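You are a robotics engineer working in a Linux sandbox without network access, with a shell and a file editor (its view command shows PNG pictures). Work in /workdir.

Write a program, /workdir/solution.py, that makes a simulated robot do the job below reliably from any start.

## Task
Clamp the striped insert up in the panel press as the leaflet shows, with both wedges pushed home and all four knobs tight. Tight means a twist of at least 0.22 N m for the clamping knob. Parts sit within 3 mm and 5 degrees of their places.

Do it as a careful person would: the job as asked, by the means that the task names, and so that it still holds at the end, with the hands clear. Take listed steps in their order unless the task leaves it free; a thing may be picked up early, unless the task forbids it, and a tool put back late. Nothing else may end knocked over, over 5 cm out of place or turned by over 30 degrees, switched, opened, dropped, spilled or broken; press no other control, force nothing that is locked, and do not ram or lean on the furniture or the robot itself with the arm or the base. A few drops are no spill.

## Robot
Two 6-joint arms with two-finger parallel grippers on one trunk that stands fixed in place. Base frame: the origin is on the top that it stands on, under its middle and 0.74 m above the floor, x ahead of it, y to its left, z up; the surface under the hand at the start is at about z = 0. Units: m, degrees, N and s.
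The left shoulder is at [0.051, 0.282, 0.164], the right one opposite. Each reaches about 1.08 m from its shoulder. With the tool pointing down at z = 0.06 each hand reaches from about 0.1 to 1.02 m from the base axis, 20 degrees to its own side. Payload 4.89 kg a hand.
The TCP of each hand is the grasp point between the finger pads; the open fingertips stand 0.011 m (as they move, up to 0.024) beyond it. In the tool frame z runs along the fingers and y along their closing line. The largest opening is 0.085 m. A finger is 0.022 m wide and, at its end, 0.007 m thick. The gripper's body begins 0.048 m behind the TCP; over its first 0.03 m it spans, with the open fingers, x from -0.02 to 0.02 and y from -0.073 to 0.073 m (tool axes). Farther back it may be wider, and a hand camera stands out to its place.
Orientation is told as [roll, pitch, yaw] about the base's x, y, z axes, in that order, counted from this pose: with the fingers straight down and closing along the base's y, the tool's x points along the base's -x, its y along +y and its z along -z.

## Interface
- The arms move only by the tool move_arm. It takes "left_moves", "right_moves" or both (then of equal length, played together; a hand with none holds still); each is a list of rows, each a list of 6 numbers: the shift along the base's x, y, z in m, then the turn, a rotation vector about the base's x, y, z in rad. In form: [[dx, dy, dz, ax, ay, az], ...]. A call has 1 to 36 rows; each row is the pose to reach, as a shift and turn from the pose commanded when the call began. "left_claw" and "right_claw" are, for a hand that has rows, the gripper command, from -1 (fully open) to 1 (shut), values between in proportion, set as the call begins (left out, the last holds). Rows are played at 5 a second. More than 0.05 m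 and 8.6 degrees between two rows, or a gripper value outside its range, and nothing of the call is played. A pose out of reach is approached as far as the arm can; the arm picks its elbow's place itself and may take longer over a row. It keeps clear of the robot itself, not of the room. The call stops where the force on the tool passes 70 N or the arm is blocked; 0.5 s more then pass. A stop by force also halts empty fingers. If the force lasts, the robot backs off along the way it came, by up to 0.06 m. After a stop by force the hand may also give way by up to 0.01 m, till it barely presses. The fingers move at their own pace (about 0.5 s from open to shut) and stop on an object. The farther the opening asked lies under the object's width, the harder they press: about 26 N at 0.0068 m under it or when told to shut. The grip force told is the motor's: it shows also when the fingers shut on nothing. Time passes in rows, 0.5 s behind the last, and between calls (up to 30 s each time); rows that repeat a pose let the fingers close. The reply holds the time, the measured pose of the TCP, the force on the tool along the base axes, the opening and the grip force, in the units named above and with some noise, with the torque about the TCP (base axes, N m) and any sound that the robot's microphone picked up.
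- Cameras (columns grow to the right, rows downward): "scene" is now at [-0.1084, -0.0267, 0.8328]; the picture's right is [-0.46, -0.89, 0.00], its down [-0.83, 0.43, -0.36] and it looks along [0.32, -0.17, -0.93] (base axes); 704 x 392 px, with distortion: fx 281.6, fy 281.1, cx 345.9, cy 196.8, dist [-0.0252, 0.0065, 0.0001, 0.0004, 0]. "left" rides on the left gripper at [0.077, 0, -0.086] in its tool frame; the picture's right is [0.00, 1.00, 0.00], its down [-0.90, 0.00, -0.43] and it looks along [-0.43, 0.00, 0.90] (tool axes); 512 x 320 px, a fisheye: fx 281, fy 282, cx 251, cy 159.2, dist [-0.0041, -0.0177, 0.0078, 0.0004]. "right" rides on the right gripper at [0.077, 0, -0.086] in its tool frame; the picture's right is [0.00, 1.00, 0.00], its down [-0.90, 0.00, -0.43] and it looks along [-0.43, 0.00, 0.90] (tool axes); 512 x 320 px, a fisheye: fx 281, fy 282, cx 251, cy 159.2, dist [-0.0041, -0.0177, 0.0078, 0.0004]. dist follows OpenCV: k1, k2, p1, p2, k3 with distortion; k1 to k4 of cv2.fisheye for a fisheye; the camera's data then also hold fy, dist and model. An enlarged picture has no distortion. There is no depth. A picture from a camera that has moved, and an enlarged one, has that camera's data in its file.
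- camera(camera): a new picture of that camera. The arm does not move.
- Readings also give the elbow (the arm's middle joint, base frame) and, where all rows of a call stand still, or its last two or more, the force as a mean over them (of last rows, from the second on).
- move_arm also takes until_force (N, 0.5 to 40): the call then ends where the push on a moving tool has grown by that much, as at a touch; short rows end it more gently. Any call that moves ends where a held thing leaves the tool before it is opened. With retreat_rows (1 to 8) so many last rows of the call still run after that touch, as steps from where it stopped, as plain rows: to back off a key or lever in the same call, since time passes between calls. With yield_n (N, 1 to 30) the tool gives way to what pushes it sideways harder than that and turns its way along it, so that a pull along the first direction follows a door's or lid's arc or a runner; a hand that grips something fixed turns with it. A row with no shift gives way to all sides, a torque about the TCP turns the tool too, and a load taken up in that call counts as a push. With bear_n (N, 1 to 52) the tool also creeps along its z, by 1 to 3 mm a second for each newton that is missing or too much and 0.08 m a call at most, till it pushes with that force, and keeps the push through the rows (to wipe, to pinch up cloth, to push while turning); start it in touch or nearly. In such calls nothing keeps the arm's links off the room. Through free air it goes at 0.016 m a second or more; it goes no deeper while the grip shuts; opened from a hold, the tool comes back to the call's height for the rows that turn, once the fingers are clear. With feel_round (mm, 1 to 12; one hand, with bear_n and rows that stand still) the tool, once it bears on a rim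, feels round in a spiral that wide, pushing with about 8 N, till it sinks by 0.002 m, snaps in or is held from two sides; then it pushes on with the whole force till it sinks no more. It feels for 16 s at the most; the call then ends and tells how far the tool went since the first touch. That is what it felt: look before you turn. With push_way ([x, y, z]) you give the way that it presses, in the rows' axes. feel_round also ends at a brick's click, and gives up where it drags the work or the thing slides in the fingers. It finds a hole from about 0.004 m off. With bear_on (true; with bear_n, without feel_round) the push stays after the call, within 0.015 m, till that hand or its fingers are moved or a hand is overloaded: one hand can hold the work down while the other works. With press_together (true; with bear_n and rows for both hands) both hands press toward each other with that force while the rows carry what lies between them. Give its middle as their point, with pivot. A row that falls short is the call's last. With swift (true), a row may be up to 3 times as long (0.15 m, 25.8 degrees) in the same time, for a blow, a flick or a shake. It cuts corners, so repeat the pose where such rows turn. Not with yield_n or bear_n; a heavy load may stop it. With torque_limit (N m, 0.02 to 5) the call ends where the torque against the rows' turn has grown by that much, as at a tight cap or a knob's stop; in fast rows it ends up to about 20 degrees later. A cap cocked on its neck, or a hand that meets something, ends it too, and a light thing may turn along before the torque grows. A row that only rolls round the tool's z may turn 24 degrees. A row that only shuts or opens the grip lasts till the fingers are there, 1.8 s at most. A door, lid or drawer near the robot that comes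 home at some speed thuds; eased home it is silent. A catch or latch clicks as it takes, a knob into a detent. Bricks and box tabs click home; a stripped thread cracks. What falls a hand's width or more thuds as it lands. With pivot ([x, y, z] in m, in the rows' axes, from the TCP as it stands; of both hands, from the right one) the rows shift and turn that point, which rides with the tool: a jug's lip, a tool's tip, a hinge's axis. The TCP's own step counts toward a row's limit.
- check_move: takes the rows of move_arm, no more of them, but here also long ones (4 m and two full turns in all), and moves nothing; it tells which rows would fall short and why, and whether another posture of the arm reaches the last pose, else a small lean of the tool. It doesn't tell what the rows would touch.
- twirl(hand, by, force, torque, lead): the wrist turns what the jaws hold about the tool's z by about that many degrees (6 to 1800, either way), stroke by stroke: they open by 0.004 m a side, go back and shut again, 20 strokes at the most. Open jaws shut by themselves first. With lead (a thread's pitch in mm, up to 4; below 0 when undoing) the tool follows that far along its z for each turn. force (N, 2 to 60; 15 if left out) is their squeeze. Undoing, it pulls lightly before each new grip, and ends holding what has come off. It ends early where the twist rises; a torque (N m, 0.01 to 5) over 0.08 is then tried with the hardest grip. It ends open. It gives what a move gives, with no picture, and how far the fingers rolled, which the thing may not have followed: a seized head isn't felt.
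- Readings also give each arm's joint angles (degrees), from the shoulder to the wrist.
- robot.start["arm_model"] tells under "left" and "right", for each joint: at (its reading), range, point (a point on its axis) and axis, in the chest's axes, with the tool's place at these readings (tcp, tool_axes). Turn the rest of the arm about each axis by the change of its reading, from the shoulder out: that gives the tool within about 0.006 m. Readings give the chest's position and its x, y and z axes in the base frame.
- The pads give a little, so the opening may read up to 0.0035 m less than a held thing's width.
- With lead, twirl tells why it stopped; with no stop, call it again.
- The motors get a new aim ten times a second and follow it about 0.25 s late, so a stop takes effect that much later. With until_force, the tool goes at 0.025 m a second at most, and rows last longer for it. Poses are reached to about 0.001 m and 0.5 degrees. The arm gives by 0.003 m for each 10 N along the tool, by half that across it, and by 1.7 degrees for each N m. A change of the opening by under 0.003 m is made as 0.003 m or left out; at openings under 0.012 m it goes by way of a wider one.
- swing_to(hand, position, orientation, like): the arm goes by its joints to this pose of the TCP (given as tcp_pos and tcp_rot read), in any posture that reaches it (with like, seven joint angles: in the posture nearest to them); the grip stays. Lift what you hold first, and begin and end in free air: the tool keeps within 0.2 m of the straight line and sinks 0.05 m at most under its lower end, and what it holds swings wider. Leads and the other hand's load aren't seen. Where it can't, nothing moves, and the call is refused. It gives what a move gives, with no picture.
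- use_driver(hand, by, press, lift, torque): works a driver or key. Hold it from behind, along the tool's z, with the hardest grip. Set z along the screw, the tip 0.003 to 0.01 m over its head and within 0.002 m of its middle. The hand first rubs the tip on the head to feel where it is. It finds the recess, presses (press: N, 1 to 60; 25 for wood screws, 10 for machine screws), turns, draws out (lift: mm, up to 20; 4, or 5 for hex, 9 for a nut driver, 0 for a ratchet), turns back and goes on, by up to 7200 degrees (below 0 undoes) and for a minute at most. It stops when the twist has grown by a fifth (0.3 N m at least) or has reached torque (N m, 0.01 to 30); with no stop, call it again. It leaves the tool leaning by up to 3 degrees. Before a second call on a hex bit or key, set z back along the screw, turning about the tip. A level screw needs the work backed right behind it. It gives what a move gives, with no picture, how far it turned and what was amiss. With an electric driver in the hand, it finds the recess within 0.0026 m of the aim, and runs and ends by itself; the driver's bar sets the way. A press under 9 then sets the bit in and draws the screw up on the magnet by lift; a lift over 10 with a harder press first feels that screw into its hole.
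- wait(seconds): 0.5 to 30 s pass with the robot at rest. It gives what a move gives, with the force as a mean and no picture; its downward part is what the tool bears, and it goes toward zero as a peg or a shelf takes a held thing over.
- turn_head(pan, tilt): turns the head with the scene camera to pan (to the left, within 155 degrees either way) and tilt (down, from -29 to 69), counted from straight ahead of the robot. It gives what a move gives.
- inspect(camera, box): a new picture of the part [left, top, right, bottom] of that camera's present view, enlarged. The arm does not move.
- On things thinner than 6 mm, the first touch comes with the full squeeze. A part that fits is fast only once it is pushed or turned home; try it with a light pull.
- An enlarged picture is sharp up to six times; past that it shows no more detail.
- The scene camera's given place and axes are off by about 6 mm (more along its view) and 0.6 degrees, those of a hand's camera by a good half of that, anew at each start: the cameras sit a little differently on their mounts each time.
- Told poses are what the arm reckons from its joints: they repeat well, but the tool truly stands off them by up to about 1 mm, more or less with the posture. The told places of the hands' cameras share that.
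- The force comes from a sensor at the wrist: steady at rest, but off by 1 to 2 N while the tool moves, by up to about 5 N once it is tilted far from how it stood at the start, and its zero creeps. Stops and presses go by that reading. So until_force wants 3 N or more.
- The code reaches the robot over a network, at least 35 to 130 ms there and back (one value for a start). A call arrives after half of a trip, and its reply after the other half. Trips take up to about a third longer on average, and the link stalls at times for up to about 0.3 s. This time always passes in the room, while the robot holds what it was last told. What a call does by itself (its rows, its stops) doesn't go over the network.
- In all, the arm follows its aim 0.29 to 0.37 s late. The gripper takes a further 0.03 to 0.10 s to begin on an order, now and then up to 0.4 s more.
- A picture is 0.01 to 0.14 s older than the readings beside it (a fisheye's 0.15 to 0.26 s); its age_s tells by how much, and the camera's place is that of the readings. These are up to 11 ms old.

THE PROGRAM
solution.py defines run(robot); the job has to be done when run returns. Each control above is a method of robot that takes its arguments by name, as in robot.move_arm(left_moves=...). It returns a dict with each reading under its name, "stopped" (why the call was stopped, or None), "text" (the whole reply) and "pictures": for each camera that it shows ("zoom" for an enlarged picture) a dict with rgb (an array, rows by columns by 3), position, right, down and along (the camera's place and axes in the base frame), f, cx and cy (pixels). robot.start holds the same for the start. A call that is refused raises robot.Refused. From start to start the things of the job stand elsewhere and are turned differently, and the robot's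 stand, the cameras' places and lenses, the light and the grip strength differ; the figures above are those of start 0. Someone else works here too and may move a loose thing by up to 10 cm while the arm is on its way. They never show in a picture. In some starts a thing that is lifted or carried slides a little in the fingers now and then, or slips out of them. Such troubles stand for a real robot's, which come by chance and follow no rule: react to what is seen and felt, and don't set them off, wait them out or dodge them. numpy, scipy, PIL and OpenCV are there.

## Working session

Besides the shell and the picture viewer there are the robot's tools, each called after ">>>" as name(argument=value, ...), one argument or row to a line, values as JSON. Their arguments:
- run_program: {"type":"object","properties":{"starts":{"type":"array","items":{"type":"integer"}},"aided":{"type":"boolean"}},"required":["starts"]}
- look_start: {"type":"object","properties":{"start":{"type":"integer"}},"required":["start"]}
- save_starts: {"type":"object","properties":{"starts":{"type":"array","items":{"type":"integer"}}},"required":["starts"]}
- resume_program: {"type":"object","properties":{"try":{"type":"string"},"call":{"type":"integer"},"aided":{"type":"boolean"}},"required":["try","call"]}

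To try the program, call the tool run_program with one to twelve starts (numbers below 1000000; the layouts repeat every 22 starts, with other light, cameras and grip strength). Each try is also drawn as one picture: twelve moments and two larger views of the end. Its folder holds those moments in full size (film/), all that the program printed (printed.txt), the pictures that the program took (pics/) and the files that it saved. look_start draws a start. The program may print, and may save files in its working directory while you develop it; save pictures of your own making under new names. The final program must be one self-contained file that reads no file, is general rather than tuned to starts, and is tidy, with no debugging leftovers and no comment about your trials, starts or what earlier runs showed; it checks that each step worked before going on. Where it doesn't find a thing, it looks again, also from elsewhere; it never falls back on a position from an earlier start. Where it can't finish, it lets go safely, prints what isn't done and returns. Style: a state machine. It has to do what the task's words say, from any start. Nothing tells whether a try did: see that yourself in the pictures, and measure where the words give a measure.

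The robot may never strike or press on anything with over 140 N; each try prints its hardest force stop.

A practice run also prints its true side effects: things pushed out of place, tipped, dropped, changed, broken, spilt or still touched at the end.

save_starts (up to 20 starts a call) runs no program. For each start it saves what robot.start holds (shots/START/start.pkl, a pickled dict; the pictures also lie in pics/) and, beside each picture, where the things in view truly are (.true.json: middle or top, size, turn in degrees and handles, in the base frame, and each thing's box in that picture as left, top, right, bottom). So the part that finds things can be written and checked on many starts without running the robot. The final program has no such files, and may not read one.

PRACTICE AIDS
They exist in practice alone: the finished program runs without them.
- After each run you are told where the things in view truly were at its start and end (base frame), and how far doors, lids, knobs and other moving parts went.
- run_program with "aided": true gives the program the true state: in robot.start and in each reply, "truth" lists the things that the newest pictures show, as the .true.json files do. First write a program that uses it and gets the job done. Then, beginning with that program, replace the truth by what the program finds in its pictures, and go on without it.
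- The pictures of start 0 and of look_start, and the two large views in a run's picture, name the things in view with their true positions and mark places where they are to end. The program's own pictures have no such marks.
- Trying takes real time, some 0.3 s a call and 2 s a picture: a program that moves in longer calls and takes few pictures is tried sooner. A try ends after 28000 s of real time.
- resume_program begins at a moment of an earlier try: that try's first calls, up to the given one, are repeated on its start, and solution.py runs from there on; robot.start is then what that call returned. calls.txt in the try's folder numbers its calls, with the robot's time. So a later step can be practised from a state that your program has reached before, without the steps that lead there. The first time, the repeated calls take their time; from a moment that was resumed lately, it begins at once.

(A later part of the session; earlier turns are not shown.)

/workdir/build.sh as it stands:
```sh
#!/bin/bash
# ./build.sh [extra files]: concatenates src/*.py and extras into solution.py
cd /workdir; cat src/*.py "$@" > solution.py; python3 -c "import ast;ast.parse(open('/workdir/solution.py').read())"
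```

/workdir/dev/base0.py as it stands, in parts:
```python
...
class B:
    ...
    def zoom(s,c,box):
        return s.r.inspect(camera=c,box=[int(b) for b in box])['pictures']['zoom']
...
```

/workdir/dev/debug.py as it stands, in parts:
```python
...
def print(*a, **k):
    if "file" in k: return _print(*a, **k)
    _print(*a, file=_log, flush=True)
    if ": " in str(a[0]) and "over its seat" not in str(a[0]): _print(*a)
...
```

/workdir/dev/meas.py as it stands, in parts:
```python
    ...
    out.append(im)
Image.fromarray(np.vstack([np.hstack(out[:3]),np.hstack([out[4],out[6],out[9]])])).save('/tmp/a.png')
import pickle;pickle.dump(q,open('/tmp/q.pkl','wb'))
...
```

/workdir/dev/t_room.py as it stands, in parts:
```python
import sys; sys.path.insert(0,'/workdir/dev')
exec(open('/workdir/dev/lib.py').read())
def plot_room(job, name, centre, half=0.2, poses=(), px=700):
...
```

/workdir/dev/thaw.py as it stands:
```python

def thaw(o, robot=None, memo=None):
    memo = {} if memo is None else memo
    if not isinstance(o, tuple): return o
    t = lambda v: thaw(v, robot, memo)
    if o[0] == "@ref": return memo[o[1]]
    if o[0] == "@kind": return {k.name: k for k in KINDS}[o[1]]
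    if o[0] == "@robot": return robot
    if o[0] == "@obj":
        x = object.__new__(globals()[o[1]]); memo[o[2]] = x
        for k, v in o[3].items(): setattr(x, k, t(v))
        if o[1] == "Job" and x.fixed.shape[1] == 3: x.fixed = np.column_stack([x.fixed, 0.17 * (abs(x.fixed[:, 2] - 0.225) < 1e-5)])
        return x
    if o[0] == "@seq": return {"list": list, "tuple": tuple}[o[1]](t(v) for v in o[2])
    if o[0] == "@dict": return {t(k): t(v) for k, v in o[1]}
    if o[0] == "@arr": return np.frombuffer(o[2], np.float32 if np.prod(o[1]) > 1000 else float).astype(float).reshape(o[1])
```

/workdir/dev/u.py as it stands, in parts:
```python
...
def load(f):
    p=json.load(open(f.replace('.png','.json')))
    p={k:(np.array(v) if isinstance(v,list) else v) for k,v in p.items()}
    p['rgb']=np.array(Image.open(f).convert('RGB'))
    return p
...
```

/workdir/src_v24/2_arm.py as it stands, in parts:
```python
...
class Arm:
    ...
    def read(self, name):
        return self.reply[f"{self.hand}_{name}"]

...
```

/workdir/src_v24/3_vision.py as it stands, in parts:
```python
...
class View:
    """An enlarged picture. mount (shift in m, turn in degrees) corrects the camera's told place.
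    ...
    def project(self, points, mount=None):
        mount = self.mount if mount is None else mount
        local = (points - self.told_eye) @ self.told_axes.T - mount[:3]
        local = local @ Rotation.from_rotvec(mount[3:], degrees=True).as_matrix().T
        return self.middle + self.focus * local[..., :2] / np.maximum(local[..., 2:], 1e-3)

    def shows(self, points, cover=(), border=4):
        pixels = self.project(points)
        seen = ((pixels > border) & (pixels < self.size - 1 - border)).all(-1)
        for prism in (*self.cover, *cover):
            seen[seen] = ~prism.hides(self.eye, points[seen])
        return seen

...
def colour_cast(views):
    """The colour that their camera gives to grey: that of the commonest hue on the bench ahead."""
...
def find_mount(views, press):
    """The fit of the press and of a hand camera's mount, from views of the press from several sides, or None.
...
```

>>> run_program(
  starts=[57,32,244,242,285,241,253,203,262,223,265,215],
  aided=false,
)

```text
start 57: the program ran to its end; ended at 1420 s after 748 calls; force stops 0; side effects: none; picture: runs/041_start57/film.png
truly, at the start (base frame, m): maple stave middle [0.201, -0.389, 0.007], turned -87.0 degrees; walnut strip middle [0.133, -0.258, 0.007], turned 105.0 degrees; padauk stave middle [0.285, -0.383, 0.007], turned -102.0 degrees; walnut strip middle [0.348, -0.344, 0.007], turned -88.0 degrees; maple stave middle [0.415, -0.407, 0.007], turned -92.0 degrees; pressure bar middle [0.525, -0.447, 0.006], turned 85.0 degrees; wedge middle [0.503, 0.281, 0.006], turned -143.0 degrees; caul middle [0.322, 0.041, 0.01], turned -98.0 degrees; wedge middle [0.362, 0.248, 0.006], turned 94.0 degrees; caul middle [0.31, 0.102,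 0.01], turned -91.0 degrees; thick washer middle [0.219, 0.157, 0.013], turned -94.0 degrees; thick washer middle [0.27, 0.158, 0.013], turned -90.0 degrees; thick washer middle [0.32, 0.161, 0.013], turned -90.0 degrees; thick washer middle [0.39, 0.158, 0.013], turned -90.0 degrees; clamping knob middle [0.114, 0.024, 0.012], turned -36.0 degrees; clamping knob middle [0.392, 0.351, 0.012], turned -40.0 degrees
truly, at the end (base frame, m): maple stave middle [0.269, -0.12, 0.031], turned -90.0 degrees; walnut strip middle [0.293, -0.12, 0.031], turned 90.0 degrees; padauk stave middle [0.317, -0.12, 0.031], turned -90.0 degrees; walnut strip middle [0.341, -0.119, 0.031], turned -90.0 degrees; maple stave middle [0.365, -0.119, 0.031], turned -90.0 degrees; pressure bar middle [0.242, -0.119, 0.03], turned 90.0 degrees; wedge middle [0.225, -0.186, 0.03], turned -94.0 degrees; caul middle [0.304, -0.06, 0.048], turned -90.0 degrees; wedge middle [0.224, -0.054, 0.03], turned 94.0 degrees; caul middle [0.304, -0.181, 0.048], turned -90.0 degrees; thick washer middle [0.2, -0.179, 0.059], turned -123.0 degrees; thick washer middle [0.408, -0.18, 0.059], turned -106.0 degrees; thick washer middle [0.2, -0.06, 0.059], turned -103.0 degrees; thick washer middle [0.409, -0.06, 0.059], turned -89.0 degrees; clamping knob middle [0.408, -0.18, 0.073], turned -43.0 degrees; clamping knob middle [0.2, -0.18, 0.073], turned 121.0 degrees
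carry: the arm was stopped on its way: stopped in row 10 (left hand): the held thing left the tool; the commanded pose is now the measured one
carry: the arm was stopped on its way: stopped in row 5 (left hand): the held thing left the tool; the commanded pose is now the measured one
Done: the insert is clamped up in the press.

start 32: the program ran to its end; ended at 1478 s after 754 calls; force stops 0; side effects: none; picture: runs/041_start32/film.png
truly, at the start (base frame, m): maple stave middle [0.149, -0.29, 0.007], turned 90.0 degrees; walnut strip middle [0.233, -0.399, 0.007], turned 76.0 degrees; padauk stave middle [0.303, -0.361, 0.007], turned -83.0 degrees; walnut strip middle [0.382, -0.387, 0.007], turned -78.0 degrees; maple stave middle [0.452, -0.214, 0.007], turned -86.0 degrees; pressure bar middle [0.568, -0.393, 0.006], turned -17.0 degrees; wedge middle [0.41, 0.033, 0.006], turned 89.0 degrees; caul middle [0.219, 0.037, 0.01], turned -85.0 degrees; wedge middle [0.318, 0.239, 0.006], turned 171.0 degrees; caul middle [0.316, 0.103, 0.01], turned -92.0 degrees; thick washer middle [0.202, 0.159, 0.013], turned -97.0 degrees; thick washer middle [0.27, 0.158, 0.013], turned -90.0 degrees; thick washer middle [0.328, 0.155, 0.013], turned -89.0 degrees; thick washer middle [0.386, 0.158, 0.013], turned -85.0 degrees; clamping knob middle [0.181, 0.351, 0.012], turned -78.0 degrees; clamping knob middle [0.057, 0.201, 0.012], turned -71.0 degrees
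truly, at the end (base frame, m): maple stave middle [0.269, -0.12, 0.031], turned 90.0 degrees; walnut strip middle [0.293, -0.12, 0.031], turned 90.0 degrees; padauk stave middle [0.317, -0.119, 0.031], turned -90.0 degrees; walnut strip middle [0.341, -0.119, 0.031], turned -90.0 degrees; maple stave middle [0.365, -0.12, 0.031], turned -90.0 degrees; pressure bar middle [0.242, -0.12, 0.03], turned 90.0 degrees; wedge middle [0.225, -0.054, 0.03], turned 94.0 degrees; caul middle [0.304, -0.18, 0.048], turned -90.0 degrees; wedge middle [0.224, -0.187, 0.03], turned -94.0 degrees; caul middle [0.305, -0.06, 0.048], turned -90.0 degrees; thick washer middle [0.407, -0.18, 0.059], turned -100.0 degrees; thick washer middle [0.2, -0.059, 0.059], turned -92.0 degrees; thick washer middle [0.2, -0.18, 0.059], turned -125.0 degrees; thick washer middle [0.408, -0.059, 0.059], turned -102.0 degrees; clamping knob middle [0.2, -0.18, 0.073], turned -126.0 degrees; clamping knob middle [0.408, -0.18, 0.073], turned -162.0 degrees
pick: the fingers didn't shut on the walnut strip
seat: the maple stave doesn't show in the hand as it should
carry: the arm was stopped on its way: stopped in row 17 (right hand): the held thing left the tool; the commanded pose is now the measured one
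Done: the insert is clamped up in the press.

start 244: the program ran to its end; ended at 1331 s after 706 calls; force stops 0; side effects: none; picture: runs/041_start244/film.png
truly, at the start (base frame, m): maple stave middle [0.205, -0.327, 0.007], turned -86.0 degrees; walnut strip middle [0.255, -0.352, 0.007], turned -90.0 degrees; padauk stave middle [0.303, -0.344, 0.007], turned -93.0 degrees; walnut strip middle [0.371, -0.38, 0.007], turned -83.0 degrees; maple stave middle [0.426, -0.356, 0.007], turned 92.0 degrees; pressure bar middle [0.474, -0.352, 0.006], turned -90.0 degrees; wedge middle [0.22, 0.211, 0.006], turned 23.0 degrees; caul middle [0.362, 0.013, 0.01], turned -88.0 degrees; wedge middle [0.56, 0.21, 0.006], turned -76.0 degrees; caul middle [0.325, 0.108, 0.01], turned -90.0 degrees; thick washer middle [0.21, 0.158, 0.013], turned -90.0 degrees; thick washer middle [0.282, 0.156, 0.013], turned -93.0 degrees; thick washer middle [0.33, 0.158, 0.013], turned -90.0 degrees; thick washer middle [0.401, 0.157, 0.013], turned -87.0 degrees; clamping knob middle [0.161, 0.312, 0.012], turned 116.0 degrees; clamping knob middle [0.351, 0.212, 0.012], turned 96.0 degrees
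truly, at the end (base frame, m): maple stave middle [0.269, -0.121, 0.031], turned -90.0 degrees; walnut strip middle [0.293, -0.12, 0.031], turned -90.0 degrees; padauk stave middle [0.317, -0.119, 0.031], turned -90.0 degrees; walnut strip middle [0.341, -0.119, 0.031], turned -90.0 degrees; maple stave middle [0.365, -0.119, 0.031], turned 90.0 degrees; pressure bar middle [0.242, -0.119, 0.03], turned -90.0 degrees; wedge middle [0.224, -0.053, 0.03], turned 94.0 degrees; caul middle [0.304, -0.181, 0.048], turned -90.0 degrees; wedge middle [0.225, -0.186, 0.03], turned -94.0 degrees; caul middle [0.304, -0.06, 0.048], turned -90.0 degrees; thick washer middle [0.2, -0.059, 0.059], turned -3.0 degrees; thick washer middle [0.408, -0.06, 0.059], turned -96.0 degrees; thick washer middle [0.408, -0.18, 0.059], turned -91.0 degrees; thick washer middle [0.2, -0.18, 0.059], turned -88.0 degrees; clamping knob middle [0.408, -0.18, 0.073], turned -39.0 degrees; clamping knob middle [0.2, -0.06, 0.073], turned 110.0 degrees
pick: the fingers didn't shut on the walnut strip
Done: the insert is clamped up in the press.

start 242: the program ran to its end; ended at 1820 s after 959 calls; force stops 0; side effects: none; picture: runs/041_start242/film.png
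truly, at the start (base frame, m): maple stave middle [0.202, -0.32, 0.007], turned 131.0 degrees; walnut strip middle [0.189, -0.193, 0.007], turned 175.0 degrees; padauk stave middle [0.317, -0.277, 0.007], turned -87.0 degrees; walnut strip middle [0.419, -0.334, 0.007], turned -99.0 degrees; maple stave middle [0.463, -0.103, 0.007], turned -87.0 degrees; pressure bar middle [0.511, -0.419, 0.006], turned 119.0 degrees; wedge middle [0.592, 0.216, 0.006], turned -72.0 degrees; caul middle [0.293, 0.101, 0.01], turned -92.0 degrees; wedge middle [0.473, 0.252, 0.006], turned -91.0 degrees; caul middle [0.333, 0.156, 0.01], turned -85.0 degrees; thick washer middle [0.21, 0.208, 0.013], turned -90.0 degrees; thick washer middle [0.259, 0.21, 0.013], turned -87.0 degrees; thick washer middle [0.33, 0.208, 0.013], turned -90.0 degrees; thick washer middle [0.373, 0.209, 0.013], turned -94.0 degrees; clamping knob middle [0.291, 0.299, 0.012], turned -126.0 degrees; clamping knob middle [0.071, 0.141, 0.012], turned 101.0 degrees
truly, at the end (base frame, m): maple stave middle [0.365, -0.07, 0.031], turned 90.0 degrees; walnut strip middle [0.341, -0.07, 0.031], turned 90.0 degrees; padauk stave middle [0.317, -0.07, 0.031], turned -90.0 degrees; walnut strip middle [0.293, -0.071, 0.031], turned -90.0 degrees; maple stave middle [0.269, -0.07, 0.031], turned -90.0 degrees; pressure bar middle [0.242, -0.07, 0.03], turned 90.0 degrees; wedge middle [0.225, -0.004, 0.03], turned 94.0 degrees; caul middle [0.304, -0.13, 0.048], turned -90.0 degrees; wedge middle [0.225, -0.136, 0.03], turned -94.0 degrees; caul middle [0.304, -0.01, 0.048], turned -90.0 degrees; thick washer middle [0.408, -0.13, 0.06], turned -90.0 degrees; thick washer middle [0.486, -0.098, 0.011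], turned 30.0 degrees; thick washer middle [0.2, -0.01, 0.06], turned -95.0 degrees; thick washer middle [0.408, -0.01, 0.06], turned -109.0 degrees; clamping knob middle [0.291, 0.299, 0.012], turned -126.0 degrees; clamping knob middle [0.071, 0.141, 0.012], turned 101.0 degrees
pick: the fingers met something beside the maple stave
approach: the wedge isn't where it was seen
carry: the arm was stopped on its way: stopped in row 13 (left hand): the held thing left the tool; the commanded pose is now the measured one
carry: the arm was stopped on its way: stopped in row 31 (left hand): the held thing left the tool; the commanded pose is now the measured one
search: no washer is in sight
search: no washer is in sight
search: no washer is in sight
Not done: not in place: 1 x washer, 4 x knob; knobs not tight: 4

start 285: the program ran to its end; ended at 1383 s after 773 calls; force stops 0; side effects: none; picture: runs/041_start285/film.png
truly, at the start (base frame, m): maple stave middle [0.093, -0.276, 0.007], turned 18.0 degrees; walnut strip middle [0.205, -0.302, 0.007], turned -90.0 degrees; padauk stave middle [0.249, -0.286, 0.007], turned -91.0 degrees; walnut strip middle [0.316, -0.358, 0.007], turned -91.0 degrees; maple stave middle [0.371, -0.315, 0.007], turned -87.0 degrees; pressure bar middle [0.497, -0.385, 0.006], turned -145.0 degrees; wedge middle [0.52, 0.249, 0.006], turned -64.0 degrees; caul middle [0.252, 0.076, 0.01], turned -83.0 degrees; wedge middle [0.296, 0.4, 0.006], turned -118.0 degrees; caul middle [0.193, 0.146, 0.01], turned -85.0 degrees; thick washer middle [0.165, 0.207, 0.013], turned -96.0 degrees; thick washer middle [0.22, 0.208, 0.013], turned -90.0 degrees; thick washer middle [0.261, 0.211, 0.013], turned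 -92.0 degrees; thick washer middle [0.34, 0.208, 0.013], turned -90.0 degrees; clamping knob middle [0.049, 0.209, 0.012], turned 22.0 degrees; clamping knob middle [0.166, 0.357, 0.012], turned -121.0 degrees
truly, at the end (base frame, m): maple stave middle [0.219, -0.07, 0.031], turned 90.0 degrees; walnut strip middle [0.243, -0.069, 0.031], turned -90.0 degrees; padauk stave middle [0.267, -0.069, 0.031], turned -90.0 degrees; walnut strip middle [0.291, -0.07, 0.031], turned -90.0 degrees; maple stave middle [0.315, -0.069, 0.031], turned -90.0 degrees; pressure bar middle [0.192, -0.07, 0.03], turned -90.0 degrees; wedge middle [0.174, -0.136, 0.03], turned -94.0 degrees; caul middle [0.254, -0.13, 0.048], turned -90.0 degrees; wedge middle [0.174, -0.003, 0.03], turned 94.0 degrees; caul middle [0.254, -0.01, 0.048], turned -90.0 degrees; thick washer middle [0.15, -0.13, 0.059], turned -81.0 degrees; thick washer middle [0.358, -0.13, 0.059], turned -91.0 degrees; thick washer middle [0.15, -0.009, 0.059], turned -34.0 degrees; thick washer middle [0.358, -0.01, 0.059], turned -92.0 degrees; clamping knob middle [0.15, -0.01, 0.073], turned 72.0 degrees; clamping knob middle [0.358, -0.13, 0.073], turned 87.0 degrees
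approach: the knob isn't where it was seen
Done: the insert is clamped up in the press.

start 241: the program ran to its end; ended at 1498 s after 848 calls; force stops 0; side effects: none; picture: runs/041_start241/film.png
truly, at the start (base frame, m): maple stave middle [0.093, -0.276, 0.007], turned 18.0 degrees; walnut strip middle [0.205, -0.302, 0.007], turned -90.0 degrees; padauk stave middle [0.249, -0.286, 0.007], turned -91.0 degrees; walnut strip middle [0.316, -0.358, 0.007], turned -91.0 degrees; maple stave middle [0.371, -0.315, 0.007], turned -87.0 degrees; pressure bar middle [0.497, -0.385, 0.006], turned -145.0 degrees; wedge middle [0.52, 0.249, 0.006], turned -64.0 degrees; caul middle [0.252, 0.076, 0.01], turned -83.0 degrees; wedge middle [0.296, 0.4, 0.006], turned -118.0 degrees; caul middle [0.193, 0.146, 0.01], turned -85.0 degrees; thick washer middle [0.165, 0.207, 0.013], turned -96.0 degrees; thick washer middle [0.22, 0.208, 0.013], turned -90.0 degrees; thick washer middle [0.261, 0.211, 0.013], turned -92.0 degrees; thick washer middle [0.34, 0.208, 0.013], turned -90.0 degrees; clamping knob middle [0.049, 0.209, 0.012], turned 22.0 degrees; clamping knob middle [0.166, 0.357, 0.012], turned -121.0 degrees
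truly, at the end (base frame, m): maple stave middle [0.219, -0.07, 0.031], turned 90.0 degrees; walnut strip middle [0.243, -0.069, 0.031], turned -90.0 degrees; padauk stave middle [0.267, -0.07, 0.031], turned 90.0 degrees; walnut strip middle [0.291, -0.07, 0.031], turned -90.0 degrees; maple stave middle [0.315, -0.069, 0.031], turned -90.0 degrees; pressure bar middle [0.192, -0.07, 0.03], turned -90.0 degrees; wedge middle [0.174, -0.136, 0.03], turned -94.0 degrees; caul middle [0.255, -0.129, 0.048], turned -90.0 degrees; wedge middle [0.174, -0.004, 0.03], turned 94.0 degrees; caul middle [0.254, -0.01, 0.048], turned -90.0 degrees; thick washer middle [0.15, -0.13, 0.059], turned -96.0 degrees; thick washer middle [0.358, -0.131, 0.059], turned -91.0 degrees; thick washer middle [0.15, -0.01, 0.059], turned -92.0 degrees; thick washer middle [0.358, -0.01, 0.059], turned -103.0 degrees; clamping knob middle [0.15, -0.01, 0.073], turned 63.0 degrees; clamping knob middle [0.358, -0.13, 0.073], turned 27.0 degrees
carry: the arm was stopped on its way: stopped in row 18 (right hand): the held thing left the tool; the commanded pose is now the measured one
carry: the arm was stopped on its way: stopped in row 6 (right hand): the held thing left the tool; the commanded pose is now the measured one
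carry: the arm was stopped on its way: stopped in row 6 (left hand): the held thing left the tool; the commanded pose is now the measured one
Done: the insert is clamped up in the press.

start 253: the program ran to its end; ended at 1455 s after 785 calls; force stops 0; side effects: none; picture: runs/041_start253/film.png
truly, at the start (base frame, m): maple stave middle [0.174, -0.324, 0.007], turned -85.0 degrees; walnut strip middle [0.243, -0.387, 0.007], turned -87.0 degrees; padauk stave middle [0.296, -0.409, 0.007], turned -87.0 degrees; walnut strip middle [0.345, -0.448, 0.007], turned -85.0 degrees; maple stave middle [0.404, -0.417, 0.007], turned 88.0 degrees; pressure bar middle [0.541, -0.438, 0.006], turned 13.0 degrees; wedge middle [0.486, 0.132, 0.006], turned 32.0 degrees; caul middle [0.207, 0.023, 0.01], turned -81.0 degrees; wedge middle [0.449, 0.279, 0.006], turned 62.0 degrees; caul middle [0.271, 0.099, 0.01], turned -93.0 degrees; thick washer middle [0.215, 0.156, 0.013], turned -84.0 degrees; thick washer middle [0.265, 0.16, 0.013], turned -92.0 degrees; thick washer middle [0.33, 0.158, 0.013], turned -90.0 degrees; thick washer middle [0.39, 0.158, 0.013], turned -90.0 degrees; clamping knob middle [0.209, 0.313, 0.012], turned 111.0 degrees; clamping knob middle [0.111, 0.166, 0.012], turned 147.0 degrees
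truly, at the end (base frame, m): maple stave middle [0.269, -0.12, 0.031], turned -90.0 degrees; walnut strip middle [0.293, -0.119, 0.031], turned -90.0 degrees; padauk stave middle [0.317, -0.12, 0.031], turned -90.0 degrees; walnut strip middle [0.341, -0.119, 0.031], turned -90.0 degrees; maple stave middle [0.365, -0.119, 0.031], turned 90.0 degrees; pressure bar middle [0.242, -0.12, 0.03], turned 90.0 degrees; wedge middle [0.225, -0.054, 0.03], turned 94.0 degrees; caul middle [0.304, -0.18, 0.048], turned -90.0 degrees; wedge middle [0.224, -0.186, 0.03], turned -94.0 degrees; caul middle [0.303, -0.06, 0.048], turned -90.0 degrees; thick washer middle [0.2, -0.059, 0.059], turned -37.0 degrees; thick washer middle [0.2, -0.18, 0.059], turned -133.0 degrees; thick washer middle [0.408, -0.06, 0.059], turned -91.0 degrees; thick washer middle [0.408, -0.18, 0.059], turned -92.0 degrees; clamping knob middle [0.408, -0.06, 0.073], turned 23.0 degrees; clamping knob middle [0.2, -0.18, 0.073], turned -106.0 degrees
carry: the arm was stopped on its way: stopped in row 4 (left hand): the held thing left the tool; the commanded pose is now the measured one
seat: the padauk stave has tipped in the fingers
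put_aside: the arm was stopped on its way: stopped in row 10 (left hand): the held thing left the tool; the commanded pose is now the measured one
pick: the hand was stopped: stopped in row 4 (left hand): the held thing left the tool; the commanded pose is now the measured one
Done: the insert is clamped up in the press.

start 203: the program ran to its end; ended at 1505 s after 761 calls; force stops 0; side effects: none; picture: runs/041_start203/film.png
truly, at the start (base frame, m): maple stave middle [0.204, -0.365, 0.007], turned -80.0 degrees; walnut strip middle [0.07, -0.211, 0.007], turned 73.0 degrees; padauk stave middle [0.294, -0.277, 0.007], turned -93.0 degrees; walnut strip middle [0.363, -0.302, 0.007], turned -90.0 degrees; maple stave middle [0.412, -0.331, 0.007], turned -96.0 degrees; pressure bar middle [0.473, -0.307, 0.006], turned -90.0 degrees; wedge middle [0.427, 0.055, 0.006], turned 1.0 degrees; caul middle [0.303, 0.09, 0.01], turned -90.0 degrees; wedge middle [0.508, 0.229, 0.006], turned 91.0 degrees; caul middle [0.363, 0.152, 0.01], turned -89.0 degrees; thick washer middle [0.221, 0.209, 0.013], turned -88.0 degrees; thick washer middle [0.27, 0.208, 0.013], turned -90.0 degrees; thick washer middle [0.35, 0.209, 0.013], turned -92.0 degrees; thick washer middle [0.39, 0.208, 0.013], turned -90.0 degrees; clamping knob middle [0.237, 0.349, 0.012], turned -78.0 degrees; clamping knob middle [0.092, 0.169, 0.012], turned -63.0 degrees
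truly, at the end (base frame, m): maple stave middle [0.269, -0.07, 0.031], turned -90.0 degrees; walnut strip middle [0.293, -0.069, 0.031], turned 90.0 degrees; padauk stave middle [0.317, -0.069, 0.031], turned -90.0 degrees; walnut strip middle [0.341, -0.069, 0.031], turned -90.0 degrees; maple stave middle [0.365, -0.069, 0.031], turned -90.0 degrees; pressure bar middle [0.242, -0.07, 0.03], turned -90.0 degrees; wedge middle [0.224, -0.004, 0.03], turned 94.0 degrees; caul middle [0.304, -0.13, 0.048], turned -90.0 degrees; wedge middle [0.225, -0.136, 0.03], turned -94.0 degrees; caul middle [0.305, -0.01, 0.048], turned -90.0 degrees; thick washer middle [0.2, -0.13, 0.059], turned -118.0 degrees; thick washer middle [0.408, -0.129, 0.059], turned -92.0 degrees; thick washer middle [0.199, -0.009, 0.059], turned -104.0 degrees; thick washer middle [0.408, -0.01, 0.059], turned -105.0 degrees; clamping knob middle [0.408, -0.01, 0.073], turned -144.0 degrees; clamping knob middle [0.2, -0.13, 0.073], turned -11.0 degrees
carry: the arm was stopped on its way: stopped in row 17 (left hand): the held thing left the tool; the commanded pose is now the measured one
Done: the insert is clamped up in the press.

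start 262: the program ran to its end; ended at 1285 s after 670 calls; force stops 0; side effects: none; picture: runs/041_start262/film.png
truly, at the start (base frame, m): maple stave middle [0.194, -0.348, 0.007], turned -93.0 degrees; walnut strip middle [0.013, -0.233, 0.007], turned 92.0 degrees; padauk stave middle [0.268, -0.412, 0.007], turned -93.0 degrees; walnut strip middle [0.359, -0.38, 0.007], turned -88.0 degrees; maple stave middle [0.414, -0.372, 0.007], turned -92.0 degrees; pressure bar middle [0.463, -0.375, 0.006], turned -87.0 degrees; wedge middle [0.476, 0.155, 0.006], turned -71.0 degrees; caul middle [0.364, 0.033, 0.01], turned -100.0 degrees; wedge middle [0.558, 0.157, 0.006], turned 69.0 degrees; caul middle [0.309, 0.11, 0.01], turned -89.0 degrees; thick washer middle [0.212, 0.161, 0.013], turned -95.0 degrees; thick washer middle [0.264, 0.159, 0.013], turned -84.0 degrees; thick washer middle [0.33, 0.158, 0.013], turned -90.0 degrees; thick washer middle [0.39, 0.158, 0.013], turned -90.0 degrees; clamping knob middle [0.099, 0.084, 0.012], turned -113.0 degrees; clamping knob middle [0.406, 0.242, 0.012], turned -39.0 degrees
truly, at the end (base frame, m): maple stave middle [0.269, -0.12, 0.031], turned -90.0 degrees; walnut strip middle [0.293, -0.119, 0.031], turned 90.0 degrees; padauk stave middle [0.317, -0.12, 0.031], turned -90.0 degrees; walnut strip middle [0.341, -0.121, 0.031], turned -90.0 degrees; maple stave middle [0.365, -0.12, 0.031], turned -90.0 degrees; pressure bar middle [0.242, -0.12, 0.03], turned -90.0 degrees; wedge middle [0.224, -0.053, 0.03], turned 94.0 degrees; caul middle [0.304, -0.06, 0.048], turned -90.0 degrees; wedge middle [0.224, -0.187, 0.03], turned -94.0 degrees; caul middle [0.304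, -0.18, 0.048], turned -90.0 degrees; thick washer middle [0.201, -0.18, 0.059], turned -107.0 degrees; thick washer middle [0.2, -0.06, 0.059], turned -84.0 degrees; thick washer middle [0.408, -0.181, 0.059], turned -92.0 degrees; thick washer middle [0.408, -0.06, 0.059], turned -103.0 degrees; clamping knob middle [0.2, -0.18, 0.073], turned -8.0 degrees; clamping knob middle [0.408, -0.06, 0.073], turned -100.0 degrees
Done: the insert is clamped up in the press.

start 223: the program ran to its end; ended at 1255 s after 653 calls; force stops 0; side effects: none; picture: runs/041_start223/film.png
truly, at the start (base frame, m): maple stave middle [0.223, -0.385, 0.007], turned -94.0 degrees; walnut strip middle [0.046, -0.13, 0.007], turned -39.0 degrees; padauk stave middle [0.307, -0.39, 0.007], turned -87.0 degrees; walnut strip middle [0.362, -0.342, 0.007], turned -88.0 degrees; maple stave middle [0.412, -0.399, 0.007], turned -94.0 degrees; pressure bar middle [0.465, -0.245, 0.006], turned -88.0 degrees; wedge middle [0.435, 0.271, 0.006], turned 88.0 degrees; caul middle [0.3, 0.034, 0.01], turned -79.0 degrees; wedge middle [0.541, 0.148, 0.006], turned 38.0 degrees; caul middle [0.336, 0.106, 0.01], turned -89.0 degrees; thick washer middle [0.212, 0.156, 0.013], turned -79.0 degrees; thick washer middle [0.252, 0.156, 0.013], turned -89.0 degrees; thick washer middle [0.33, 0.158, 0.013], turned -90.0 degrees; thick washer middle [0.394, 0.16, 0.013], turned -79.0 degrees; clamping knob middle [0.076, 0.09, 0.012], turned 56.0 degrees; clamping knob middle [0.2, 0.222, 0.012], turned -31.0 degrees
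truly, at the end (base frame, m): maple stave middle [0.269, -0.12, 0.031], turned -90.0 degrees; walnut strip middle [0.293, -0.12, 0.031], turned -90.0 degrees; padauk stave middle [0.317, -0.119, 0.031], turned -90.0 degrees; walnut strip middle [0.341, -0.119, 0.031], turned -90.0 degrees; maple stave middle [0.365, -0.119, 0.031], turned -90.0 degrees; pressure bar middle [0.242, -0.12, 0.03], turned -90.0 degrees; wedge middle [0.225, -0.054, 0.03], turned 94.0 degrees; caul middle [0.304, -0.18, 0.048], turned -90.0 degrees; wedge middle [0.225, -0.186, 0.03], turned -94.0 degrees; caul middle [0.304, -0.06, 0.048], turned -90.0 degrees; thick washer middle [0.2, -0.059, 0.059], turned -80.0 degrees; thick washer middle [0.201, -0.18, 0.059], turned -87.0 degrees; thick washer middle [0.408, -0.059, 0.059], turned -92.0 degrees; thick washer middle [0.408, -0.18, 0.059], turned -79.0 degrees; clamping knob middle [0.408, -0.06, 0.073], turned 19.0 degrees; clamping knob middle [0.2, -0.18, 0.073], turned -23.0 degrees
Done: the insert is clamped up in the press.

start 265: the program ran to its end; ended at 1270 s after 648 calls; force stops 0; side effects: none; picture: runs/041_start265/film.png
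truly, at the start (base frame, m): maple stave middle [0.168, -0.282, 0.007], turned -95.0 degrees; walnut strip middle [0.221, -0.394, 0.007], turned 88.0 degrees; padauk stave middle [0.318, -0.307, 0.007], turned -93.0 degrees; walnut strip middle [0.363, -0.302, 0.007], turned -90.0 degrees; maple stave middle [0.408, -0.289, 0.007], turned -87.0 degrees; pressure bar middle [0.555, -0.366, 0.006], turned -38.0 degrees; wedge middle [0.462, 0.119, 0.006], turned 106.0 degrees; caul middle [0.258, 0.1, 0.01], turned -90.0 degrees; wedge middle [0.439, -0.012, 0.006], turned 87.0 degrees; caul middle [0.275, 0.15, 0.01], turned -90.0 degrees; thick washer middle [0.225, 0.208, 0.013], turned -84.0 degrees; thick washer middle [0.27, 0.208, 0.013], turned -90.0 degrees; thick washer middle [0.319, 0.209, 0.013], turned -87.0 degrees; thick washer middle [0.38, 0.205, 0.013], turned -94.0 degrees; clamping knob middle [0.415, 0.284, 0.012], turned 151.0 degrees; clamping knob middle [0.106, 0.207, 0.012], turned 50.0 degrees
truly, at the end (base frame, m): maple stave middle [0.365, -0.07, 0.031], turned -90.0 degrees; walnut strip middle [0.341, -0.07, 0.031], turned 90.0 degrees; padauk stave middle [0.317, -0.07, 0.031], turned -90.0 degrees; walnut strip middle [0.293, -0.07, 0.031], turned -90.0 degrees; maple stave middle [0.269, -0.071, 0.031], turned -90.0 degrees; pressure bar middle [0.242, -0.071, 0.03], turned -90.0 degrees; wedge middle [0.224, -0.004, 0.03], turned 94.0 degrees; caul middle [0.304, -0.009, 0.048], turned -90.0 degrees; wedge middle [0.225, -0.136, 0.03], turned -94.0 degrees; caul middle [0.304, -0.13, 0.048], turned -90.0 degrees; thick washer middle [0.201, -0.129, 0.059], turned -72.0 degrees; thick washer middle [0.2, -0.01, 0.059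], turned -73.0 degrees; thick washer middle [0.408, -0.13, 0.059], turned -85.0 degrees; thick washer middle [0.408, -0.01, 0.059], turned -65.0 degrees; clamping knob middle [0.2, -0.13, 0.073], turned -160.0 degrees; clamping knob middle [0.2, -0.01, 0.073], turned 122.0 degrees
Done: the insert is clamped up in the press.

start 215: the program ran to its end; ended at 1330 s after 706 calls; force stops 0; side effects: none; picture: runs/041_start215/film.png
truly, at the start (base frame, m): maple stave middle [0.049, -0.237, 0.007], turned -159.0 degrees; walnut strip middle [0.203, -0.34, 0.007], turned -100.0 degrees; padauk stave middle [0.456, -0.141, 0.007], turned -90.0 degrees; walnut strip middle [0.32, -0.314, 0.007], turned -118.0 degrees; maple stave middle [0.413, -0.362, 0.007], turned -91.0 degrees; pressure bar middle [0.441, -0.507, 0.006], turned 170.0 degrees; wedge middle [0.592, 0.156, 0.006], turned -154.0 degrees; caul middle [0.275, 0.018, 0.01], turned 94.0 degrees; wedge middle [0.305, 0.32, 0.006], turned 110.0 degrees; caul middle [0.312, 0.095, 0.01], turned -82.0 degrees; thick washer middle [0.212, 0.161, 0.013], turned -94.0 degrees; thick washer middle [0.276, 0.156, 0.013], turned -88.0 degrees; thick washer middle [0.33, 0.158, 0.013], turned -90.0 degrees; thick washer middle [0.383, 0.157, 0.013], turned -84.0 degrees; clamping knob middle [0.015, 0.215, 0.012], turned 174.0 degrees; clamping knob middle [0.065, 0.071, 0.012], turned 168.0 degrees
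truly, at the end (base frame, m): maple stave middle [0.269, -0.12, 0.031], turned -90.0 degrees; walnut strip middle [0.293, -0.119, 0.031], turned -90.0 degrees; padauk stave middle [0.317, -0.12, 0.031], turned -90.0 degrees; walnut strip middle [0.341, -0.12, 0.031], turned 90.0 degrees; maple stave middle [0.365, -0.12, 0.031], turned -90.0 degrees; pressure bar middle [0.242, -0.12, 0.03], turned -90.0 degrees; wedge middle [0.224, -0.187, 0.03], turned -94.0 degrees; caul middle [0.304, -0.18, 0.048], turned 90.0 degrees; wedge middle [0.224, -0.054, 0.03], turned 94.0 degrees; caul middle [0.305, -0.06, 0.048], turned -90.0 degrees; thick washer middle [0.2, -0.059, 0.059], turned -4.0 degrees; thick washer middle [0.2, -0.18, 0.059], turned -87.0 degrees; thick washer middle [0.408, -0.06, 0.059], turned -92.0 degrees; thick washer middle [0.408, -0.18, 0.059], turned -102.0 degrees; clamping knob middle [0.2, -0.06, 0.073], turned -120.0 degrees; clamping knob middle [0.2, -0.18, 0.073], turned 51.0 degrees
pick: the walnut strip doesn't show in the hand as it should
approach: the walnut strip isn't where it was seen
carry: the arm was stopped on its way: stopped in row 34 (left hand): the held thing left the tool; the commanded pose is now the measured one
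Done: the insert is clamped up in the press.
```

```bash
cd /workdir; cat > /tmp/t3.py <<'E'
exec(open('/workdir/dev/lib.py').read())
P=np.array([[.486,-.098,.011]]);out=[]
for f in sorted(glob.glob('/workdir/runs/041_start242/pics/*zoom.png')):
    c=int(f.split('/')[-1][:-9])
    if c<520: continue
    v=View(load(f))
    if v.shows(P,border=25)[0]: out.append((c,v))
print([c for c,_ in out])
tiles=[]
for c,v in out[:24]:
    u=v.project(P)[0]; r=int(.035*v.focus/np.linalg.norm(v.eye-P[0]))
    t=cv2.resize(cv2.getRectSubPix(v.rgb,(2*r,2*r),tuple(map(float,u))),(200,200),interpolation=cv2.INTER_CUBIC).clip(0,255).astype(np.uint8)
    cv2.putText(t,str(c),(2,14),0,.5,(255,0,0),1); tiles.append(t)
while len(tiles)%6: tiles.append(0*tiles[0])
Image.fromarray(np.vstack([np.hstack(tiles[i:i+6]) for i in range(0,len(tiles),6)])).save('/tmp/a.png')
E
python3 /tmp/t3.py
```

```text
[520, 523, 555, 660, 663, 666, 669, 675, 808, 811, 814, 817, 823, 863, 966, 969, 972, 975, 981]
```

View /tmp/a.png

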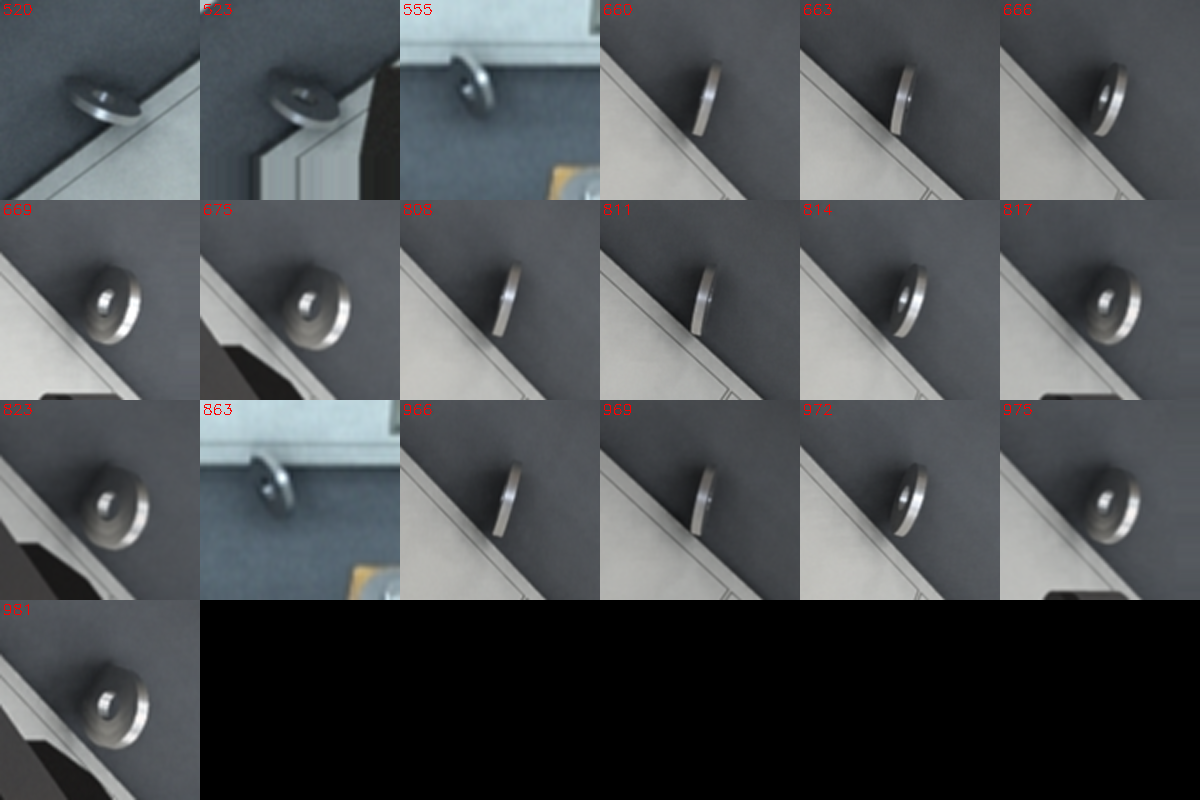

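```bash
cd /workdir; cat dev/t_scan.py; cat resume.py 2>/dev/null | head -40; ls resume.py dev/resume.py 2>&1; sed -n '495,530p' runs/041_start242/calls.txt | tr '\n' ';'
```

```text
# python3 dev/t_scan.py RUN_glob [kind] : replays the scans offline; prints misses and false findings
import sys,re,ast
sys.path.insert(0,'/workdir/dev')
from lib import *
from multiprocessing import Pool
def cases(pat):
    out=[]
    for d in sorted(glob.glob(f'/workdir/runs/{pat}')):
        L=open(d+'/log.txt').read().splitlines(); looks=[]; st=None; seen=set()
        for i,l in enumerate(L):
            m=re.match(r'== (\w+) .*call (\d+)',l)
            if m: st=f'{d}/state_{m[2]}_{m[1]}.pkl'; looks=[]
            m=re.match(r"   # (\d+) inspect \{'camera': '(left|right)",l)
            if m: looks.append(m[1])
            m=re.match(r'   scan (.*?) \[ *(\S+) +(\S+?) *\] found',l)
            if m:
                tr=ast.literal_eval(L[i+1].split('truth ',1)[1]); pt=np.array([float(m[2]),float(m[3])])
                key=(m[1],tuple(np.round(pt,1)),str(sorted(tr)))
                if looks and key not in seen: out.append((d,st,m[1],pt,looks[-3:],tr))
                seen.add(key); looks=[]
    return out
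def one(c):
    d,st,name,pt,looks,tr=c; kind=KN[name]; job=getstate(st)
    Ls=[getlook(f'{d}/look_{n}.pkl') for n in looks]; views=[l['view'] for l in Ls]; job.press=Ls[0]['press']
    t=time.process_time()
    found=job.strays_in(views,kind,pt)
    t=time.process_time()-t
    seated=[p.placed(job.press) for p in job.seated if p.kind is kind]
    tr=[x for x in tr if not any(p.distance(x[0])<.006 and abs(p.z+kind.height/2-x[0][2])<.012 for p in seated)]
    cen=[posed(p.state,np.array([0,0,kind.height/2])) for p in found]
    msg=[]
    for x in tr:
        e=[np.linalg.norm(c-x[0]) for c in cen]
        if np.hypot(*(pt-x[0][:2]))<.12+.0 and (not e or min(e)>.004): msg.append(f'MISS {x} {np.round(min(e,default=9),4)}')
        elif e and min(e)<=.004 and x[2]>3:
            p=found[int(np.argmin(e))]; msg.append(f'ok tilt {x[2]} -> {np.round(p.tilt,0)} s{p.score:.2f} e{min(e)*1e3:.1f}')
    for p,c in zip(found,cen):
        if min((np.linalg.norm(c-x[0]) for x in tr),default=9)>.004 and p.distance(pt)<.24: msg.append(f'EXTRA {np.round(p.state,3)} {p.score:.2f}')
    return f"{d.split('/')[-1]}:{looks[0]} {name} {t:.0f}s "+' | '.join(msg) if msg else None
if __name__=='__main__':
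    C=[c for c in cases(sys.argv[1]) if len(sys.argv)<3 or re.search(sys.argv[2],c[2])]
    if len(sys.argv)>3: C=[c for c in C if c[4][0] in sys.argv[3:]]
    print(len(C),'scans')
    with Pool(2) as P:
        for r in P.imap(one,C):
            if r: print(r[:260])
# python3 resume.py runs/X/state_N_name.pkl [more states] [extra.py]: builds a solution.py that goes on from the state that matches
import sys,os,base64,zlib,re
S=[]
for f in [a for a in sys.argv[1:] if a.endswith('.pkl')]:
    n,name=re.search(r'state_(\d+)_(\w+)\.pkl',f).groups()
    S.append((int(n),name,base64.b64encode(zlib.compress(open(f,'rb').read())).decode())); print(f.split('/')[-2],'resume at call',n)
open('/tmp/res.py','w').write(open('/workdir/dev/thaw.py').read()+f"""
import base64, zlib
STATES = {S!r}
def _run(robot):
    jobs = [(thaw(pickle.loads(zlib.decompress(base64.b64decode(b))), robot), n, name) for n, name, b in STATES]
    job, CALLS[0], name = min(jobs, key=lambda j: abs(j[0].arm.reply["t"] - robot.start["t"]) + 1000 * np.linalg.norm(j[0].arm.position - robot.start[j[0].arm.hand + "_tcp_pos"])) if len(jobs) > 1 else jobs[0]
    JOB[0] = job
    if 'experiment' in globals(): return experiment(job)
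    job.run(getattr(job, name))
""")
os.system('/workdir/build.sh /workdir/dev/debug.py /tmp/res.py '+' '.join(a for a in sys.argv[1:] if a.endswith('.py')))
ls: cannot access 'dev/resume.py': No such file or directory
resume.py
495 856.4 s inspect;496 856.8 s check_move;497 864.3 s move_arm;498 864.3 s inspect;499 865.7 s move_arm;500 865.8 s inspect;501 867.3 s move_arm;502 868.8 s move_arm;503 869.9 s move_arm;504 871.5 s move_arm;505 871.5 s inspect;506 879.5 s move_arm;507 883.0 s move_arm;508 884.1 s turn_head;509 884.1 s inspect;510 884.2 s inspect;511 884.2 s inspect;512 884.3 s inspect;513 901.7 s move_arm;514 902.9 s move_arm;515 903.0 s check_move;516 909.0 s move_arm;517 910.3 s move_arm;518 910.4 s inspect;519 910.5 s check_move;520 912.0 s move_arm;521 912.1 s inspect;522 912.2 s check_move;523 913.9 s move_arm;524 914.0 s inspect;525 918.0 s check_move;526 922.2 s move_arm;527 922.2 s inspect;528 922.3 s check_move;529 923.9 s move_arm;530 923.9 s inspect;
```

```bash
cd /workdir && cat > /tmp/t4.py <<'E'
exec(open('/workdir/dev/lib.py').read())
D='/workdir/runs/041_start242/pics/'
def V(c,m=np.zeros(6)): return View(load(D+f'{c:03d}_zoom.png'),m)
F=sorted(glob.glob(D+'*zoom.png')); C=[int(f.split('/')[-1][:-9]) for f in F]
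print(C[:18]); print([c for c in C if 505<c<560],[c for c in C if 650<c<680])
press=np.array([.304,-.07,0])
M=[]
for cs in (C[4:10],C[10:16]):
    f=find_mount([V(c) for c in cs[1:]],press); M.append(f.mount); print(f.frame,f.mount,colour_cast([V(cs[0])]))
pickle.dump(M,open('/tmp/m242.pkl','wb'))
E
python3 /tmp/t4.py
```

```text
[7, 8, 9, 10, 16, 17, 21, 24, 28, 33, 42, 43, 47, 50, 54, 59, 63, 77]
[508, 511, 514, 517, 520, 523, 527, 530, 533, 539, 542, 544, 549, 553, 554, 555, 556] [653, 657, 660, 663, 666, 669, 672, 675, 678]
[ 0.3036 -0.0704  0.0866] [-0.0012 -0.0012 -0.0011  0.1058  0.014  -0.0362] [ 90.6368 102.3571 111.4474]
[ 0.3038 -0.0698  0.006 ] [ 0.      0.0017  0.0036 -0.3304  0.2654  0.2504] [ 90.7385  95.0695 100.1483]
```

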